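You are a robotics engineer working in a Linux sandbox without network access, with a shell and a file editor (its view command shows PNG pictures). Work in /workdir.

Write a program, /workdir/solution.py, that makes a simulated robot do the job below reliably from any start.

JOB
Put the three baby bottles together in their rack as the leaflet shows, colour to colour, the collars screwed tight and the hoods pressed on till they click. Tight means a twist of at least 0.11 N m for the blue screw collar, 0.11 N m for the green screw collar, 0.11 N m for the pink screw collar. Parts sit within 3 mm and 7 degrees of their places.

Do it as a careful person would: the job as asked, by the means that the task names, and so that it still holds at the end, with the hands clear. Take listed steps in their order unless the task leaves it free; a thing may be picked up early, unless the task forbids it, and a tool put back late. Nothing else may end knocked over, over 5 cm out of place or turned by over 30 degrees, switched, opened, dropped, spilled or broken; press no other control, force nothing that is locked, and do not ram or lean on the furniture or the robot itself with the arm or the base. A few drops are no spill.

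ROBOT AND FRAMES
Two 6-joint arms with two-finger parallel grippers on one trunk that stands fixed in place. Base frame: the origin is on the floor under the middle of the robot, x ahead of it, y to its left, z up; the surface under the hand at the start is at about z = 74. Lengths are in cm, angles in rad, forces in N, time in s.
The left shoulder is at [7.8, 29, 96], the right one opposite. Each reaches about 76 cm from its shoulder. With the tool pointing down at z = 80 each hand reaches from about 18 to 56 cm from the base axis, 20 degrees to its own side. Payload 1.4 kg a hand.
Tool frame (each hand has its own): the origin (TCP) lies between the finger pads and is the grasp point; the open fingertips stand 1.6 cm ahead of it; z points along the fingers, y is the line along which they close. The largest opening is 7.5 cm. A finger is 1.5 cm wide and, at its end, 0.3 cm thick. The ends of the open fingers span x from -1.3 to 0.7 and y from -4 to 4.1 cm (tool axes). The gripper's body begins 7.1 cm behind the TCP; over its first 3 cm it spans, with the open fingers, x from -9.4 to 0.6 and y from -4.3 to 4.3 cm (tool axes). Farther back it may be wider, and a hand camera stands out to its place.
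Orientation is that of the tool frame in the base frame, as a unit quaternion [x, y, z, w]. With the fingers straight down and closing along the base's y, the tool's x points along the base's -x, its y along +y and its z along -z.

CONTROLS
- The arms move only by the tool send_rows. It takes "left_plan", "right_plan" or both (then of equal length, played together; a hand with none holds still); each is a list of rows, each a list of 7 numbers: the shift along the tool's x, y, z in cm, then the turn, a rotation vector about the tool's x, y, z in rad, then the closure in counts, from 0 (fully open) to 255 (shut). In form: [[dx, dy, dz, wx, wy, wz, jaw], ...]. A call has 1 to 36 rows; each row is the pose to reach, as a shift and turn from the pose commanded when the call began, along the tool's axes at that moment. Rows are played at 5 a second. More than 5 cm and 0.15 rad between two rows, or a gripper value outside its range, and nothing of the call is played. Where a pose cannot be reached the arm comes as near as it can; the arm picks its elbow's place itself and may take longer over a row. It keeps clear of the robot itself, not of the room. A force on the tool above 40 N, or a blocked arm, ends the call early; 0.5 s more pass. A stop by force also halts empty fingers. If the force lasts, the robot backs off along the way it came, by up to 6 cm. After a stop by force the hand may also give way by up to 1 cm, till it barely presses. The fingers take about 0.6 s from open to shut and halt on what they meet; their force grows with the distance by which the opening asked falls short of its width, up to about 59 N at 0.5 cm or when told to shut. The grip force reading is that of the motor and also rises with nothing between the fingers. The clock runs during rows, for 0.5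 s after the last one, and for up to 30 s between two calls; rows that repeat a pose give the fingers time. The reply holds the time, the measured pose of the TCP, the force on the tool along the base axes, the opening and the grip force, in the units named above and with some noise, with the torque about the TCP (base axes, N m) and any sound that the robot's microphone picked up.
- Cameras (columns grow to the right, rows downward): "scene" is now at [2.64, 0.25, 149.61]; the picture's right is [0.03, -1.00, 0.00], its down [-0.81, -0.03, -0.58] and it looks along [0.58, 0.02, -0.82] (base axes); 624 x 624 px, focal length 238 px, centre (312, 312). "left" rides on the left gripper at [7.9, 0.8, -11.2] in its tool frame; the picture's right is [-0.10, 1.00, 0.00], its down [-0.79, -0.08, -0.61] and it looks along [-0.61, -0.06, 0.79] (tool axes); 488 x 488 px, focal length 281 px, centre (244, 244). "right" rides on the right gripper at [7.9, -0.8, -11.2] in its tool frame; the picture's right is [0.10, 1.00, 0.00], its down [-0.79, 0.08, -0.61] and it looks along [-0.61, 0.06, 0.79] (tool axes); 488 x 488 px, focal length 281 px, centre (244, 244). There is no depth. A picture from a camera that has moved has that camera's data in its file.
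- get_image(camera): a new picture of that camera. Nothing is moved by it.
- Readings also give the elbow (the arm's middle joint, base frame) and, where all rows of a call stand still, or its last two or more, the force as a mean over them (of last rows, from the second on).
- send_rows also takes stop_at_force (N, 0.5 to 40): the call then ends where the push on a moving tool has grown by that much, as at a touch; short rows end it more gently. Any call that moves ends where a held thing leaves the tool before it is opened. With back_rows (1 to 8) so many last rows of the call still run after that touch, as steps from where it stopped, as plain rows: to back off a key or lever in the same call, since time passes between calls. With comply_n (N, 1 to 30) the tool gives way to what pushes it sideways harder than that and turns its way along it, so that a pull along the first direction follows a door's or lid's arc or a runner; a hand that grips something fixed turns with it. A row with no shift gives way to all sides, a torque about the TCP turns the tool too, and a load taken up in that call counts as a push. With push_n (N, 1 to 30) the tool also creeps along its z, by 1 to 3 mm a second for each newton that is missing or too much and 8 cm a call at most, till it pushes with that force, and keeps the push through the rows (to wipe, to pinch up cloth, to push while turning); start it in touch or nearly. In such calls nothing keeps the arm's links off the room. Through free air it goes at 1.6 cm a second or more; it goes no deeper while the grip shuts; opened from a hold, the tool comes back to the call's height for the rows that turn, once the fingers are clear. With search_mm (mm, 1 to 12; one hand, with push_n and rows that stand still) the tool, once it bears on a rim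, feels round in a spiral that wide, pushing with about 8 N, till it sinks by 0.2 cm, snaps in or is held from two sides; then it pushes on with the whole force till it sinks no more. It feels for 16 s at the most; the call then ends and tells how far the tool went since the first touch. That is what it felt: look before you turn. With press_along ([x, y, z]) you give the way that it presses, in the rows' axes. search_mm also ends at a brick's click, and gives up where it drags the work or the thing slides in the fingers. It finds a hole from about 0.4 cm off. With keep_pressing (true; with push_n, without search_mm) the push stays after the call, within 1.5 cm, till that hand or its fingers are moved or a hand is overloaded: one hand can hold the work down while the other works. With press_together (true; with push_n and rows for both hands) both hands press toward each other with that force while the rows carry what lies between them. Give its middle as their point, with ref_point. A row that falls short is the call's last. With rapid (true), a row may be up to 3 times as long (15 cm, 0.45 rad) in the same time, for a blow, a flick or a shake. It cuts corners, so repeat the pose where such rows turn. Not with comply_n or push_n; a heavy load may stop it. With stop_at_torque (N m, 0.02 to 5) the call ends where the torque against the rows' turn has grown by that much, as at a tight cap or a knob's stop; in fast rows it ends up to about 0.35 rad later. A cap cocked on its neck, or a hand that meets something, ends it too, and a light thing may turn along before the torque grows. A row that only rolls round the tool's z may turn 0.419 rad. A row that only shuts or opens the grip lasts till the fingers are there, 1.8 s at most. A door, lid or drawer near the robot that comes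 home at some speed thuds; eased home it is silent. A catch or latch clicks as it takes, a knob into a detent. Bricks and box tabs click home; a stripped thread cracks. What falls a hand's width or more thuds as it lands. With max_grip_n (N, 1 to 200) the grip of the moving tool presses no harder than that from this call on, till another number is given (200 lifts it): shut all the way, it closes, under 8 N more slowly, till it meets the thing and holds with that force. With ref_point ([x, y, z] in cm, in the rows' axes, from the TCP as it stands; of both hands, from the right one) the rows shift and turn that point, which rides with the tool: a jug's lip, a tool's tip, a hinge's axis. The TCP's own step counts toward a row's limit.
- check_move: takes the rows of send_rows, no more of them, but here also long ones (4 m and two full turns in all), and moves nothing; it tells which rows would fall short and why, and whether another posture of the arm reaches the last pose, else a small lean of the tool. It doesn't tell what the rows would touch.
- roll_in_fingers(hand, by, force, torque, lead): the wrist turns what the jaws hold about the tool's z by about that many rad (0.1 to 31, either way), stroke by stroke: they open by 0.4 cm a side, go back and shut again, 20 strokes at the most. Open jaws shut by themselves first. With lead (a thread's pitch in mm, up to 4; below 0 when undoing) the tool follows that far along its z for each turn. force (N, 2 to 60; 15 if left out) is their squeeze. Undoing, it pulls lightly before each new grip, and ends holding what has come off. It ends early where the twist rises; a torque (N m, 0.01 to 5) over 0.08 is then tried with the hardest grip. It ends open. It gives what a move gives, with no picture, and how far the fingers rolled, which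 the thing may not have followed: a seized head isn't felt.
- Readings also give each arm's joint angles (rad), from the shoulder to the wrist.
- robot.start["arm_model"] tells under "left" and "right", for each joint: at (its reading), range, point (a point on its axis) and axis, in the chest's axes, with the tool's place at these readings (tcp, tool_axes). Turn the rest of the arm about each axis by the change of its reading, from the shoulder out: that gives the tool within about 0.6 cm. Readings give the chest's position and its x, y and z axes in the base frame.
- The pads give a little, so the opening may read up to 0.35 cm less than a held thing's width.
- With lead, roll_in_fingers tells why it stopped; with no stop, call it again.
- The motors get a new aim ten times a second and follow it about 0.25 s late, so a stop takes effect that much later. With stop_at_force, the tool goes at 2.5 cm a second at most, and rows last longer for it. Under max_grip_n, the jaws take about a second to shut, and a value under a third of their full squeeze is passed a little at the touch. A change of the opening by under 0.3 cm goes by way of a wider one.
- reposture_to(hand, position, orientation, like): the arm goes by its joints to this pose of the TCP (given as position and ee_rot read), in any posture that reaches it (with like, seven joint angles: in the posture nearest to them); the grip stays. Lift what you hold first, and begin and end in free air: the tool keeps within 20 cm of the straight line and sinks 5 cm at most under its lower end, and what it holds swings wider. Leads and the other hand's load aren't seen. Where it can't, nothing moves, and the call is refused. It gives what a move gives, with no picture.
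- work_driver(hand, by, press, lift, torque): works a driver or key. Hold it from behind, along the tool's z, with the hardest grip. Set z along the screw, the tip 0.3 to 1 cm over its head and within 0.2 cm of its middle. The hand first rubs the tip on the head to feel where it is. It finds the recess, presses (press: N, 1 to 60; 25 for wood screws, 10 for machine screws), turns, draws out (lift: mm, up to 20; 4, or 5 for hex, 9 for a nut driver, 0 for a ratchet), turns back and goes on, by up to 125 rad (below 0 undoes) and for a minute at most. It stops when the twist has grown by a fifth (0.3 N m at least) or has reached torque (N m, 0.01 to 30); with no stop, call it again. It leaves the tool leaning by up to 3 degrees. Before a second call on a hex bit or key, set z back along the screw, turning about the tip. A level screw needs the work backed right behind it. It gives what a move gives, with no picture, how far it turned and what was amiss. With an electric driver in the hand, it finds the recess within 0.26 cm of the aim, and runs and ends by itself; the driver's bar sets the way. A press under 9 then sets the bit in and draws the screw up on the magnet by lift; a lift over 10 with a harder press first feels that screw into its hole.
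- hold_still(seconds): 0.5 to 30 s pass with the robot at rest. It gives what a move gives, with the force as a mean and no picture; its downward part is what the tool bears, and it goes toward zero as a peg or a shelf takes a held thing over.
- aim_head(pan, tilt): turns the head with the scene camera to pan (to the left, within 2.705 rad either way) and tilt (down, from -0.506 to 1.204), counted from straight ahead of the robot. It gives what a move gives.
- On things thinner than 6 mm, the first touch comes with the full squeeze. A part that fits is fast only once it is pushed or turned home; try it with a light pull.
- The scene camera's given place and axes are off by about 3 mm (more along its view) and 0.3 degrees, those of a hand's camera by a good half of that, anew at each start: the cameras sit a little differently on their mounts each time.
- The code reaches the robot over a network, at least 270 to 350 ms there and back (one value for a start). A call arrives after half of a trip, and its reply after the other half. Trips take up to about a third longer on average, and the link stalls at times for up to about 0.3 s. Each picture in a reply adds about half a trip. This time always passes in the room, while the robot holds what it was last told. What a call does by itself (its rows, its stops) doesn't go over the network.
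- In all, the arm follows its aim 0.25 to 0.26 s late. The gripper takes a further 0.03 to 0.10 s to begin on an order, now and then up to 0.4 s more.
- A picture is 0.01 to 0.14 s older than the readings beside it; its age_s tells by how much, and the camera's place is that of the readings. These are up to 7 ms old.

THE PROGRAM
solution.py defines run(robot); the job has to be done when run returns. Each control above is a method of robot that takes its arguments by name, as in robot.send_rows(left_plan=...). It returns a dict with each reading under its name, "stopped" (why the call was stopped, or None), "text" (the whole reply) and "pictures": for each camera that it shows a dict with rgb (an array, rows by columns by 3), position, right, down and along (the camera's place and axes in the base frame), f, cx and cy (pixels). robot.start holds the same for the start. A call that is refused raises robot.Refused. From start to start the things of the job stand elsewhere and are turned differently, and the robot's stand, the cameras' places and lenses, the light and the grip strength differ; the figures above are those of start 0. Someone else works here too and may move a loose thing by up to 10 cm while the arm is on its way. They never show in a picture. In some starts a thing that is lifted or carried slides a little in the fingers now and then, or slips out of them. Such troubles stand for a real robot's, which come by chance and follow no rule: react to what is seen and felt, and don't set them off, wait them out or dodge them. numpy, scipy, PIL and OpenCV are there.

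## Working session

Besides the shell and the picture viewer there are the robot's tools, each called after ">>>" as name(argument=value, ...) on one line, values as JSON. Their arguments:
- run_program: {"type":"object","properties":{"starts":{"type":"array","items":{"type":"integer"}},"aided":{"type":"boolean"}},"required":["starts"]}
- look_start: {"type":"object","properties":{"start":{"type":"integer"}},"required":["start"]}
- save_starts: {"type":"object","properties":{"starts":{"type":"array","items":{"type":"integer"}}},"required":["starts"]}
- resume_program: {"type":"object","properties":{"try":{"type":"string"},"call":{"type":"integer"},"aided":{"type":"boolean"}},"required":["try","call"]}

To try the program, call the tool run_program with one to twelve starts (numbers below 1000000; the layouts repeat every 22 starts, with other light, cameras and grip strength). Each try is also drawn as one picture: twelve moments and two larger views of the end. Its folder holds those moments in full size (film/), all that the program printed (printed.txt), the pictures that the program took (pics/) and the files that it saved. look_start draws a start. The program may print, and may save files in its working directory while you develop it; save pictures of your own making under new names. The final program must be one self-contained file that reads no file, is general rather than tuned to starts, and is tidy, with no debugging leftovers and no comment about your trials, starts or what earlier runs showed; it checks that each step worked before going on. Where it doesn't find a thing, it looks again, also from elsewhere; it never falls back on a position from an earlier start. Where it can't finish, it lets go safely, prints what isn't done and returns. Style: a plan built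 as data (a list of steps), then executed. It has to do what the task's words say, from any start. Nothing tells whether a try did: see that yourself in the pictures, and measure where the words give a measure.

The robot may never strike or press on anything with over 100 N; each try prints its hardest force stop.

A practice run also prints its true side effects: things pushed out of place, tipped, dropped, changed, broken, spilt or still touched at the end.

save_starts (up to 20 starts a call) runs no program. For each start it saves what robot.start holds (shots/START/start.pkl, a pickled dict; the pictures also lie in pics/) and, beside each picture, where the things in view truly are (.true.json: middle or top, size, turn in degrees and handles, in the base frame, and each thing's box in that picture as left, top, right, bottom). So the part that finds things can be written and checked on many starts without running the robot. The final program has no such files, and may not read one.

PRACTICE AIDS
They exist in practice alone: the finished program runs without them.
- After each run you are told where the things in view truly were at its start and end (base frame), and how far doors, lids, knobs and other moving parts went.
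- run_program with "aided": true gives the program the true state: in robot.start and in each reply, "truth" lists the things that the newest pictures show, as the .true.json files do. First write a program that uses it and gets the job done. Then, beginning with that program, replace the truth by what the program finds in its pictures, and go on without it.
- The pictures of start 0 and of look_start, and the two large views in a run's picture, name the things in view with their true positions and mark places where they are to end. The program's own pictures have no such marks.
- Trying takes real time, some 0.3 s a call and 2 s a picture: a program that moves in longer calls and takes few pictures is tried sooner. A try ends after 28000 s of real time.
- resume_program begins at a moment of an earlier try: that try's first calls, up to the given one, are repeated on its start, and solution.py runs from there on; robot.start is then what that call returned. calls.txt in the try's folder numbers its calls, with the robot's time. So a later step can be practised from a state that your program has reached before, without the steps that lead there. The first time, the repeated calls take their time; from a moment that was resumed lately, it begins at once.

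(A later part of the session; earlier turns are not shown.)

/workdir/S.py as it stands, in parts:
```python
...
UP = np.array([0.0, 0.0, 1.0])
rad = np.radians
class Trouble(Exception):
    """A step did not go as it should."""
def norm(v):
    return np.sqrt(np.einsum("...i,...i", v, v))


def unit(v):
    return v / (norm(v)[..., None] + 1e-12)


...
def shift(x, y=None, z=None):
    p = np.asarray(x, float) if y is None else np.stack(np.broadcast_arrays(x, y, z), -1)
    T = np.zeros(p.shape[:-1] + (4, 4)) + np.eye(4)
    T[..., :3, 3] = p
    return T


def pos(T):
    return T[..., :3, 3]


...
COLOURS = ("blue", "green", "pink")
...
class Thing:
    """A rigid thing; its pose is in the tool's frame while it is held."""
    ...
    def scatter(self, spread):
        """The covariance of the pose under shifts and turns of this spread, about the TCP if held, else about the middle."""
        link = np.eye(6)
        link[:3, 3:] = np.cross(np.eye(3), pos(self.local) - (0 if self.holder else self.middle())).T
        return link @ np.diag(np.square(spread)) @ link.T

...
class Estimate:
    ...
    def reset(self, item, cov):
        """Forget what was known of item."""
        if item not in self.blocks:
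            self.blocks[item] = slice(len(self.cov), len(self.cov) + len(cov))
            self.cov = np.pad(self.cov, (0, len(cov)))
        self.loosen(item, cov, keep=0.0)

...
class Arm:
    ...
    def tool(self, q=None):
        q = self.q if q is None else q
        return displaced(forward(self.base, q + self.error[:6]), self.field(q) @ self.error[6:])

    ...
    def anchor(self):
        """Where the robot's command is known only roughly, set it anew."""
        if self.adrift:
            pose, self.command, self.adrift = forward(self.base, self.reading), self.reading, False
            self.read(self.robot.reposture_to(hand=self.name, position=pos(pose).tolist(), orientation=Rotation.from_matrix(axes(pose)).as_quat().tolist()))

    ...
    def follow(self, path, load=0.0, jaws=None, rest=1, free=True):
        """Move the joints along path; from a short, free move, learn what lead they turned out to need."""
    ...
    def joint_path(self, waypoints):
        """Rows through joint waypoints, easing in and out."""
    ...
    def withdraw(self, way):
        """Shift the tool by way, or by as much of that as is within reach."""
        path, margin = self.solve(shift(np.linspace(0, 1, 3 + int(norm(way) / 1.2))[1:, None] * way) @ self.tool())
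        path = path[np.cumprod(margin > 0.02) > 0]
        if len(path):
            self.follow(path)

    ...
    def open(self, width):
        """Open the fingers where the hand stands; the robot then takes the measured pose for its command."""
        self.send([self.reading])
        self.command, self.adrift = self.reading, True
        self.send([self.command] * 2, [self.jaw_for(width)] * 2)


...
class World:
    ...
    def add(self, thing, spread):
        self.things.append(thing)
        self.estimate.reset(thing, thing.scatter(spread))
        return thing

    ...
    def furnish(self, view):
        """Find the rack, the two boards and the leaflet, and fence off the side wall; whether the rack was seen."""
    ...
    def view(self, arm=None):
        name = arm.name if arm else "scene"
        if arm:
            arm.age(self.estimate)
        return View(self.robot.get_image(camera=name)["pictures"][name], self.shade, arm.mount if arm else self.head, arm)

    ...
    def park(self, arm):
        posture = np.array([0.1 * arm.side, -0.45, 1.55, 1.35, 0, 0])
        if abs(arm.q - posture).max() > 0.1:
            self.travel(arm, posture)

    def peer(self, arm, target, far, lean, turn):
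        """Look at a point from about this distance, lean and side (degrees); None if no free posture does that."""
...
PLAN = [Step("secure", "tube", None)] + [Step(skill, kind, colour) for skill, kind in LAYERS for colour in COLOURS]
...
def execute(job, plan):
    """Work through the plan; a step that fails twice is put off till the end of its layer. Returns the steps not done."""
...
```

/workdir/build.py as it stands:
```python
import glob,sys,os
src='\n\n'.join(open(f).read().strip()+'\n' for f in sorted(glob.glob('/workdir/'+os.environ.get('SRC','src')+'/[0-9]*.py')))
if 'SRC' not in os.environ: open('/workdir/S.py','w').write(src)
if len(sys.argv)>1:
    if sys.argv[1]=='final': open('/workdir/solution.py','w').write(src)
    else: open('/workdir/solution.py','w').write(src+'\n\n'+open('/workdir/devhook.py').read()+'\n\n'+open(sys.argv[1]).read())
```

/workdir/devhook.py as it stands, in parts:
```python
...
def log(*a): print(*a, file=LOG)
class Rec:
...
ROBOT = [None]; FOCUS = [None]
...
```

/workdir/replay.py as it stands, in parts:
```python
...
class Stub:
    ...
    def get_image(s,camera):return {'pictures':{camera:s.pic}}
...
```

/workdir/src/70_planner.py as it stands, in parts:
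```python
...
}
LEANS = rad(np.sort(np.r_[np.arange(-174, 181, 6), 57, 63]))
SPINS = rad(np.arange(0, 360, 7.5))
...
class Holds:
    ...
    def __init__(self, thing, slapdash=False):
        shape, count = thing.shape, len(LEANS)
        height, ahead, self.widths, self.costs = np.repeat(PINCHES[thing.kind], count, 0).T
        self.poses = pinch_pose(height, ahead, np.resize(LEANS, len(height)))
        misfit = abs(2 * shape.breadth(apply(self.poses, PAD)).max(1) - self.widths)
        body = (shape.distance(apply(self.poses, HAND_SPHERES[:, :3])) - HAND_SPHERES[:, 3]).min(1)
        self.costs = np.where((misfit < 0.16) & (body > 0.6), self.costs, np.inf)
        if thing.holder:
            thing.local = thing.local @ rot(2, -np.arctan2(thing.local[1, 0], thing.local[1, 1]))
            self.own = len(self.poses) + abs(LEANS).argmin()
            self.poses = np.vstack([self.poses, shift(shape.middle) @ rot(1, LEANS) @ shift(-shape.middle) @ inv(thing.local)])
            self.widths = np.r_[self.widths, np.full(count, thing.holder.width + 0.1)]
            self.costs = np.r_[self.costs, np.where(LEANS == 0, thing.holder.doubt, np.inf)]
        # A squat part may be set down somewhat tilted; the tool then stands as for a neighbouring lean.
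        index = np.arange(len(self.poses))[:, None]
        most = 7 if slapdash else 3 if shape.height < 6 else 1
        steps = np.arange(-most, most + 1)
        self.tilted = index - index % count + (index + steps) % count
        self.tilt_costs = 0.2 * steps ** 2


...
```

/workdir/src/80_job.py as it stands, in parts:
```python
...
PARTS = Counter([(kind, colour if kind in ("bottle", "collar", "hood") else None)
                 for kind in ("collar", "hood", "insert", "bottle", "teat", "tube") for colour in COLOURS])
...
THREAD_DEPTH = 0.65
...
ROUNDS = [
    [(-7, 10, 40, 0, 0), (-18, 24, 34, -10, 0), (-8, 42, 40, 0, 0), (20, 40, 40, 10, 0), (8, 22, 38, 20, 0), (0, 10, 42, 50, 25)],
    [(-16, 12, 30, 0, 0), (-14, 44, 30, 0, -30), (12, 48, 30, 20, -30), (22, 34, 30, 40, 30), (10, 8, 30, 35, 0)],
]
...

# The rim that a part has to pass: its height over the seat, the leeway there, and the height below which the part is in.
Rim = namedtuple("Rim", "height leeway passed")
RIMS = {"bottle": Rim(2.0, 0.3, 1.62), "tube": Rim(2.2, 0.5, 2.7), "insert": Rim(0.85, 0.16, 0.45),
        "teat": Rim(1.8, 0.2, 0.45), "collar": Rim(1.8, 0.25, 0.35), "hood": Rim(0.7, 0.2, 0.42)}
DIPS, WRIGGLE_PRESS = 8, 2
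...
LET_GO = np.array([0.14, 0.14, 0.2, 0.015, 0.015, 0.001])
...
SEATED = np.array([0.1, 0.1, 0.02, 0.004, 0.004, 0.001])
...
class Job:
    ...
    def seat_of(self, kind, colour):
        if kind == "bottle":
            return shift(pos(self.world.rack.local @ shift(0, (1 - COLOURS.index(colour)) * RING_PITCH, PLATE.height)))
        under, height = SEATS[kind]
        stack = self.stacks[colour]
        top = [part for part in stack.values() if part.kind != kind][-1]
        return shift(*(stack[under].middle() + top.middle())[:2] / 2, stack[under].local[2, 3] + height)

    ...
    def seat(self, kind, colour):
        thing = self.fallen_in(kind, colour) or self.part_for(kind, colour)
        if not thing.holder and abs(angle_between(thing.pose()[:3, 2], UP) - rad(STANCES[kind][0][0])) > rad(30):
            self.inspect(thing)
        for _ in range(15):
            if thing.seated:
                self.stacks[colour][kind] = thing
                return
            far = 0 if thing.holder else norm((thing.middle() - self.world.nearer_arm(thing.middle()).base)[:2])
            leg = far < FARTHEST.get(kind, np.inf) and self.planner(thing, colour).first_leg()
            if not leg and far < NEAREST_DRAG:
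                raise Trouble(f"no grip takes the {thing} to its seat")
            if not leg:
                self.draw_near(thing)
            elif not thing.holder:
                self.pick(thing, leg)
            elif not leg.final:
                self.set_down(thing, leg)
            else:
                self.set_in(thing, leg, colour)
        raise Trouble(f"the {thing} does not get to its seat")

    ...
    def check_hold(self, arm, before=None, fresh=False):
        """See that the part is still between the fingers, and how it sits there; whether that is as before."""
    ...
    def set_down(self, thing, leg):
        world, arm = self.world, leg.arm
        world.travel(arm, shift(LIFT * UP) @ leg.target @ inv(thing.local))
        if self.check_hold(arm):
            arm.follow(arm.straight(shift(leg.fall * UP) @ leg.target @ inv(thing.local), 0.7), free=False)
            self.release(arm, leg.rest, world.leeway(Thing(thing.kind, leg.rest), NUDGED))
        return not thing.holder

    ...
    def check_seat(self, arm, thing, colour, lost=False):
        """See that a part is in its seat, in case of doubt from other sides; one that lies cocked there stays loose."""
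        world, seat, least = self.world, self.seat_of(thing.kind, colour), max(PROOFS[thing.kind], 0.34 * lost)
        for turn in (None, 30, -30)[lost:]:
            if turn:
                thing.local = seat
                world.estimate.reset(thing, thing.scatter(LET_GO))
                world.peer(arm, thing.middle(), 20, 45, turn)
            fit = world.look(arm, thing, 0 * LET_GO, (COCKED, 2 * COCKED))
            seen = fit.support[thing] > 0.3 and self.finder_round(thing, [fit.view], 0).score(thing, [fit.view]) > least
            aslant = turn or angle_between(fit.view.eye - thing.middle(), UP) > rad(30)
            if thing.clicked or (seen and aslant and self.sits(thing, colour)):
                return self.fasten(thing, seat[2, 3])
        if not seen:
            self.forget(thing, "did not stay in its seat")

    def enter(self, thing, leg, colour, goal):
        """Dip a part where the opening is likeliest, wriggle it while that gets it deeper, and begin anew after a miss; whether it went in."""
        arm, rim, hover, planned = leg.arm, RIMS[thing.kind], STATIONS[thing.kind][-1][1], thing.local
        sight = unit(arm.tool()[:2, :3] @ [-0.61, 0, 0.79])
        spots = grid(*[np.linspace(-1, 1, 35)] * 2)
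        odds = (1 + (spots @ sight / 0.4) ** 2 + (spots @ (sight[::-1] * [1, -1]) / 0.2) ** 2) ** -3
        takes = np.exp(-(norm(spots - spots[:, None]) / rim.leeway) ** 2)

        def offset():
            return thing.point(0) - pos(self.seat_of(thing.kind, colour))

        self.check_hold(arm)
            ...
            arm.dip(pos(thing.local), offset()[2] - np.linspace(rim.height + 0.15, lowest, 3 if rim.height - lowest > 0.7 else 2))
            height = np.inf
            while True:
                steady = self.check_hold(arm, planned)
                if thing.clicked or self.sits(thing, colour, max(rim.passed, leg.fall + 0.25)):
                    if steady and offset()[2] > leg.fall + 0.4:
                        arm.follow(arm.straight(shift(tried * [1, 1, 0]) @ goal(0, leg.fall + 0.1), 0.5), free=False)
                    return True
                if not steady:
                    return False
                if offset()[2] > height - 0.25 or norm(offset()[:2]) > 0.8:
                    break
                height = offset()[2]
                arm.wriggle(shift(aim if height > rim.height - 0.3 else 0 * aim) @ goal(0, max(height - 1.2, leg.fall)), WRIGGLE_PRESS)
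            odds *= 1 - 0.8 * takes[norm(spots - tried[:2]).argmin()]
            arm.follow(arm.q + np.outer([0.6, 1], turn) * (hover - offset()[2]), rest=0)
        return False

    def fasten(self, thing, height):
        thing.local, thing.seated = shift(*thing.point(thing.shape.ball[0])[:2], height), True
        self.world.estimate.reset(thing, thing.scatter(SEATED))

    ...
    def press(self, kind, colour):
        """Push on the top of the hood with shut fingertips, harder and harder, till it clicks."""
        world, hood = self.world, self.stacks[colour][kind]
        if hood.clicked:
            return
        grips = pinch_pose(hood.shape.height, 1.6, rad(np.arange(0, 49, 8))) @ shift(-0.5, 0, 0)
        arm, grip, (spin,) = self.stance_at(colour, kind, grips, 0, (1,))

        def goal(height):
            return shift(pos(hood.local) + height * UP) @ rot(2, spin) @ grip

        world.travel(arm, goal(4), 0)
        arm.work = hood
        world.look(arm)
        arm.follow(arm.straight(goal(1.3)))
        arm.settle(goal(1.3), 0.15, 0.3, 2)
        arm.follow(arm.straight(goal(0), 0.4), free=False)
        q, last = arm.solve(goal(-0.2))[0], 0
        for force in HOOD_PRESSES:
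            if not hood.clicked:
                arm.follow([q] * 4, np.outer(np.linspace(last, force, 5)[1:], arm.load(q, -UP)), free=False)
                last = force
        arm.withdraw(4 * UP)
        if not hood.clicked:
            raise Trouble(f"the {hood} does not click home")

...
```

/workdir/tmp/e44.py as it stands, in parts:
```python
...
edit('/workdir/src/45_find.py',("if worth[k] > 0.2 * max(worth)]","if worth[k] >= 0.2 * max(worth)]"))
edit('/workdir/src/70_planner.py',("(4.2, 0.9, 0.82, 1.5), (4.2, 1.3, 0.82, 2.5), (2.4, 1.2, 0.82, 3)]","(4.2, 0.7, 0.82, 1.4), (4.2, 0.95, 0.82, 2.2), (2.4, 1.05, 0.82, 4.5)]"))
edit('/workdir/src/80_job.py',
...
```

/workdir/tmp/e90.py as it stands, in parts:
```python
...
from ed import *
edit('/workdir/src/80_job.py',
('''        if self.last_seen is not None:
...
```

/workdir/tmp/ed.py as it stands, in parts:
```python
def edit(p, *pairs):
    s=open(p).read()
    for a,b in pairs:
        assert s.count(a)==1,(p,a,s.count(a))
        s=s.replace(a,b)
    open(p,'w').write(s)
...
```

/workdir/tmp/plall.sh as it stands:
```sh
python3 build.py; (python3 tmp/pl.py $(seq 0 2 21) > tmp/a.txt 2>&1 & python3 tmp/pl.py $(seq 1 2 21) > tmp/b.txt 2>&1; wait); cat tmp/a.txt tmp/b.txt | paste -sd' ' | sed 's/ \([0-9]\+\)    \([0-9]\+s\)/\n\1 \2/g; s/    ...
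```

View /workdir/tmp/m1.png

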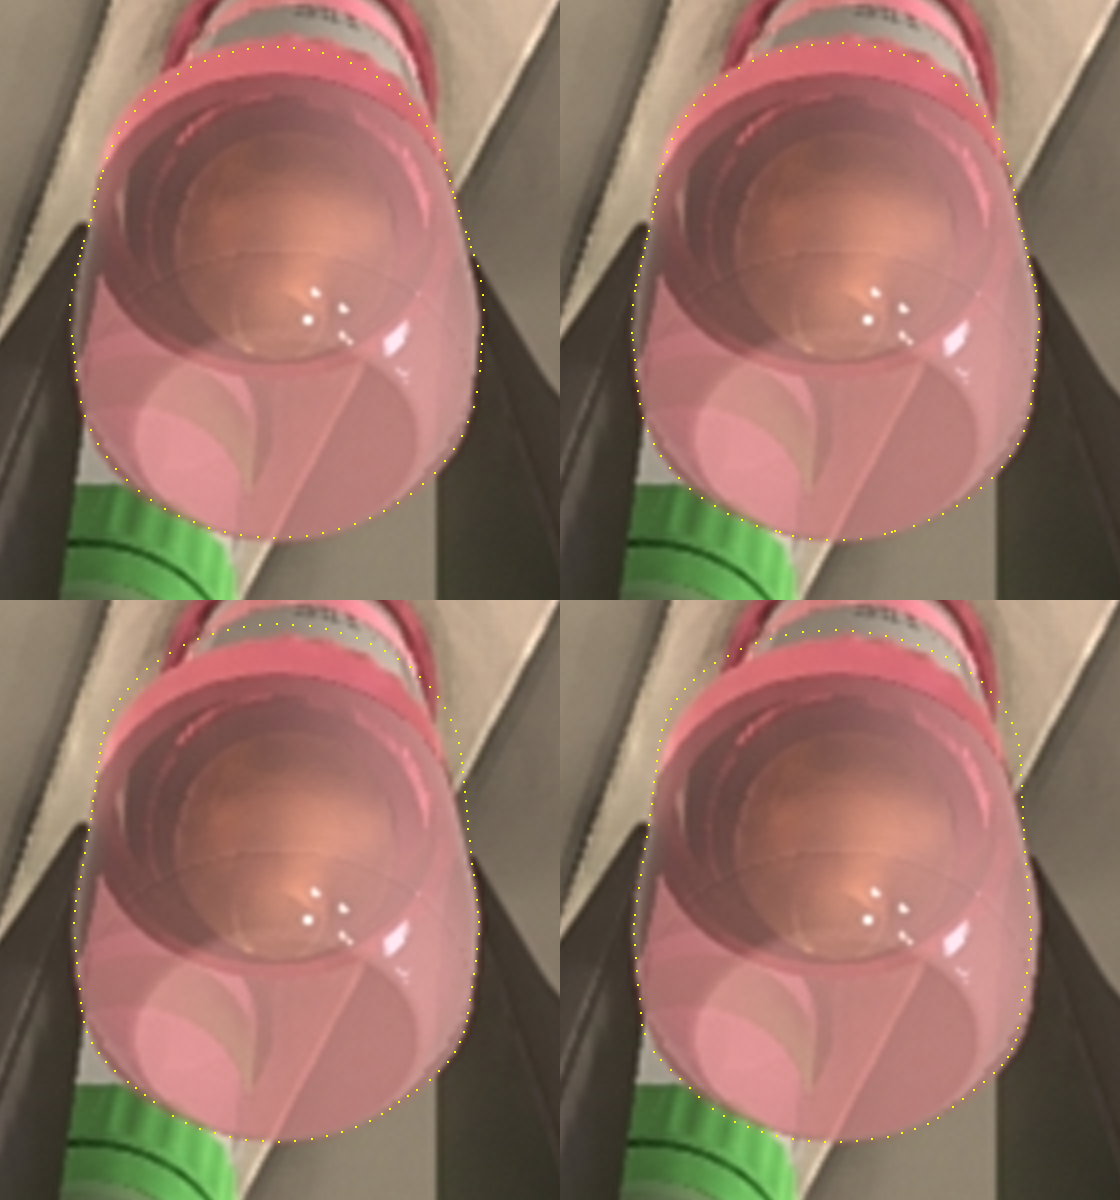

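```bash
cd /workdir && cp -r src src_v10 && cat > tmp/e92.py <<'EOF'
import sys; sys.path.insert(0,'/workdir/tmp')
from ed import *
edit('/workdir/src/70_planner.py',
('''LEANS = rad(''','''# The cost of a pinch that lets the hand's camera look along the part's axis: a smooth, clear part shows its tilt only from the side.
END_ON_COSTS = {"hood": 6.0}
SIGHT = unit(np.array([-7.9, 0, 11.2]))
LEANS = rad('''),
('''        self.costs = np.where((misfit < 0.16) & (body > 0.6), self.costs, np.inf)
''','''        end_on = END_ON_COSTS.get(thing.kind, 0) * np.maximum((self.poses[:, 2, :3] @ SIGHT) ** 2 - 0.25, 0)
        self.costs = np.where((misfit < 0.16) & (body > 0.6), self.costs + end_on, np.inf)
'''),
('''}
# The cost of a pinch''','''}

# The cost of a pinch'''))
edit('/workdir/src/80_job.py',
('''# The rim that a part has to pass: its height over the seat, the leeway there, and the height below which the part is in.
Rim = namedtuple("Rim", "height leeway passed")''','''# The rim that a part has to pass: its height over the seat, the leeway there, the height below which the part is in,
# and that below which it cannot fall off; if it sticks there it is let go, since pulling would lift the bottle.
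Rim = namedtuple("Rim", "height leeway passed caught", defaults=[0])'''),
('Rim(0.7, 0.2, 0.42)','Rim(0.7, 0.2, 0.42, 1.6)'),
('sight = unit(arm.tool()[:2, :3] @ [-0.61, 0, 0.79])','sight = unit(arm.tool()[:2, :3] @ SIGHT)'),
('begin anew after a miss; whether it went in."""','begin anew after a miss; whether to let it go."""'),
('''        self.check_hold(arm)
        for _ in range(DIPS):
''','''        def caught():
            return 0 < offset()[2] < rim.caught and norm(offset()[:2]) < 1.2

        self.check_hold(arm)
        for misses in range(DIPS):
'''),
('''                if not steady:
                    return False
''','''                if not steady:
                    return caught()
'''),
('''            odds *= 1 - 0.8''','''            if misses >= 2 and caught():
                return True
            odds *= 1 - 0.8'''),
('''            if thing.seated:
                self.stacks[colour][kind] = thing
                return
''','''            if thing.seated:
                return
'''),
('''                return self.fasten(thing, seat[2, 3])
''','''                self.stacks[colour][thing.kind] = thing
                return self.fasten(thing, seat[2, 3])
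'''),
('''till it clicks."""
        world, hood''','''till it clicks; one that lies cocked is seated anew."""
        if kind not in self.stacks[colour]:
            self.seat(kind, colour)
        world, hood'''),
('''        if not hood.clicked:
            raise Trouble(f"the {hood} does not click home")''','''        if not hood.clicked:
            self.stacks[colour].pop(kind).seated = False
            self.check_seat(arm, hood, colour, lost=True)
            raise Trouble(f"the {hood} does not click home")'''))
EOF
python3 tmp/e92.py && cat > tmp/x10.py <<'EOF'
def run(robot):
    rob = ROBOT[0] = Rec(robot)
    rob.start = dict(robot.start, pictures={**robot.get_image(camera='right')['pictures'], **robot.get_image(camera='left')['pictures']})
    job = Job(rob); w = job.world; arm = w.arms[1]; arm.jaw = 255.0
    def truth(tag, cam='right'):
        d = {t['name']: t for t in rob.get_image(camera=cam)['truth']}
        log('TRUTH', tag, *[f"{n}:{d[n]['centre']} t{d[n]['tilt']}" for n in ('pink teat hood', 'pink screw collar') if n in d])
    try:
        arm.open(6.2); arm.withdraw(9 * UP); truth('released')
        arm.anchor(); arm.follow(arm.joint_path([np.array([-0.1, -0.45, 1.55, 1.35, 0, 0])]))
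        log('furnish', w.furnish(w.view()), pos(w.rack.local))
        for c in COLOURS:
            for k in ('bottle', 'tube', 'insert', 'teat', 'collar', 'hood'):
                t = w.add(Thing(k, shift(0, 0, -THREAD_DEPTH * (k == 'collar')) @ job.seat_of(k, c), c if (k, c) in PARTS else None), 2 * SEATED)
                if (k, c) != ('hood', 'pink'): t.seated = True; job.stacks[c][k] = t
        for a in w.arms:
            for x, y, far, lean, turn in (ROUNDS[0][0], ROUNDS[0][5]): w.peer(a, pos(w.rack.local) + [x, y * a.side, 0], far, lean, turn * a.side)
            w.park(a)
        FOCUS[0] = t; w.estimate.reset(t, t.scatter(LET_GO))
        job.check_seat(arm, t, 'pink', lost=True); log('SEATED', t.seated)
        log('UNDONE', execute(job, PLAN[-1:])); truth('end', 'scene')
    except Exception: log(traceback.format_exc())
EOF
python3 build.py tmp/x10.py; (bash tmp/plall.sh > tmp/pl_after.txt 2>&1 &) ; sleep 3; python3 build.py tmp/x10.py
```

```text
(no output)
```

>>> resume_program(try="059_start230", call=705, aided=true)

```text
start 230: the program ran to its end; ended at 1332 s after 4 calls; force stops 0; side effects: none; picture: runs/062_start230/film.png
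truly, at the start (base frame, cm): blue baby bottle middle [56.3, 46.7, 78.9], turned -44.0 degrees; vent tube middle [55.5, 28.5, 75.7], turned -68.0 degrees; vent insert middle [43.1, 23.4, 75.7], turned 99.0 degrees; bottle teat middle [25.4, -12.9, 76.3], turned 53.0 degrees; green baby bottle middle [49.8, 19.9, 79.7], turned 12.0 degrees; vent tube middle [26.2, 21.3, 76.0], turned -65.0 degrees; vent insert middle [62.9, 30.7, 74.9], turned -14.0 degrees; bottle teat middle [28.0, -33.0, 77.1], turned -121.0 degrees; pink baby bottle middle [28.6, 31.5, 79.7], turned -105.0 degrees; vent tube middle [28.0, 10.4, 75.3], turned 171.0 degrees; vent insert middle [29.3, 3.2, 74.9], turned 11.0 degrees; bottle teat middle [60.8, -31.7, 76.3], turned -71.0 degrees; blue screw collar middle [55.6, -50.2, 75.3], turned -72.0 degrees; blue teat hood middle [49.0, -34.4, 77.2], turned -3.0 degrees; green screw collar middle [30.7, -5.0, 75.3], turned 155.0 degrees; green teat hood middle [48.0, -25.1, 77.2], turned -7.0 degrees
truly, at the end (base frame, cm): blue baby bottle middle [41.1, 7.0, 79.7], turned 43.0 degrees; green baby bottle middle [41.0, -2.2, 79.7], turned 136.0 degrees; vent tube middle [41.0, 6.9, 81.3], turned 162.0 degrees; pink baby bottle middle [41.0, -11.4, 79.7], turned 2.0 degrees; blue screw collar middle [41.1, 7.0, 84.8], turned 143.0 degrees; blue teat hood middle [41.1, 7.0, 87.9], turned 48.0 degrees; green screw collar middle [41.0, -2.2, 84.8], turned -110.0 degrees; green teat hood middle [41.0, -2.2, 87.9], turned 24.0 degrees; pink screw collar middle [41.0, -11.4, 84.8], turned 108.0 degrees; pink teat hood middle [41.1, -11.5, 89.0], turned -176.0 degrees; bottle rack middle [41.1, -2.2, 75.4], turned -90.0 degrees; teat board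 middle [38.4, -32.7, 74.4], turned -90.0 degrees; leaflet middle [70.7, -4.6, 87.3], turned -93.0 degrees; bottle board middle [38.4, 28.3, 76.4], turned -90.0 degrees
```

```bash
cd /workdir && grep -vE "^  #[0-9]+ t=[0-9.]+ [lr] " runs/062_start230/log.txt | cut -c1-190 | head -60; head -30 tmp/pl_after.txt | cut -c1-200
```

```text
  #2 t=1331.9 !!  right hand out of reach, approached as far as the arm can: row 1 (row 1: the arm can't take that pose from this posture; short by 0.0 cm and 0.052 rad)
Traceback (most recent call last):
  File "solution.py", line 2420, in run
    arm.open(6.2); arm.withdraw(9 * UP); truth('released')
    ~~~~~~~~^^^^^
  File "solution.py", line 1163, in open
    self.send([self.command] * 2, [self.jaw_for(width)] * 2)
    ~~~~~~~~~^^^^^^^^^^^^^^^^^^^^^^^^^^^^^^^^^^^^^^^^^^^^^^^
  File "solution.py", line 1033, in send
    raise Trouble(f"the {self.name} arm was stopped: {stopped}")
S.Trouble: the right arm was stopped: out of reach
```

```bash
cd /workdir; cat tmp/pl_after.txt | tail -30; cat tmp/x10.py; ls runs | tail -5
```

```text
def run(robot):
    rob = ROBOT[0] = Rec(robot)
    rob.start = dict(robot.start, pictures={**robot.get_image(camera='right')['pictures'], **robot.get_image(camera='left')['pictures']})
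    job = Job(rob); w = job.world; arm = w.arms[1]; arm.jaw = 255.0
    def truth(tag, cam='right'):
        d = {t['name']: t for t in rob.get_image(camera=cam)['truth']}
        log('TRUTH', tag, *[f"{n}:{d[n]['centre']} t{d[n]['tilt']}" for n in ('pink teat hood', 'pink screw collar') if n in d])
    try:
        arm.open(6.2); arm.withdraw(9 * UP); truth('released')
        arm.anchor(); arm.follow(arm.joint_path([np.array([-0.1, -0.45, 1.55, 1.35, 0, 0])]))
        log('furnish', w.furnish(w.view()), pos(w.rack.local))
        for c in COLOURS:
            for k in ('bottle', 'tube', 'insert', 'teat', 'collar', 'hood'):
                t = w.add(Thing(k, shift(0, 0, -THREAD_DEPTH * (k == 'collar')) @ job.seat_of(k, c), c if (k, c) in PARTS else None), 2 * SEATED)
                if (k, c) != ('hood', 'pink'): t.seated = True; job.stacks[c][k] = t
        for a in w.arms:
            for x, y, far, lean, turn in (ROUNDS[0][0], ROUNDS[0][5]): w.peer(a, pos(w.rack.local) + [x, y * a.side, 0], far, lean, turn * a.side)
            w.park(a)
        FOCUS[0] = t; w.estimate.reset(t, t.scatter(LET_GO))
        job.check_seat(arm, t, 'pink', lost=True); log('SEATED', t.seated)
        log('UNDONE', execute(job, PLAN[-1:])); truth('end', 'scene')
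    except Exception: log(traceback.format_exc())
059_start241
059_start242
060_start230
061_start230
062_start230
```

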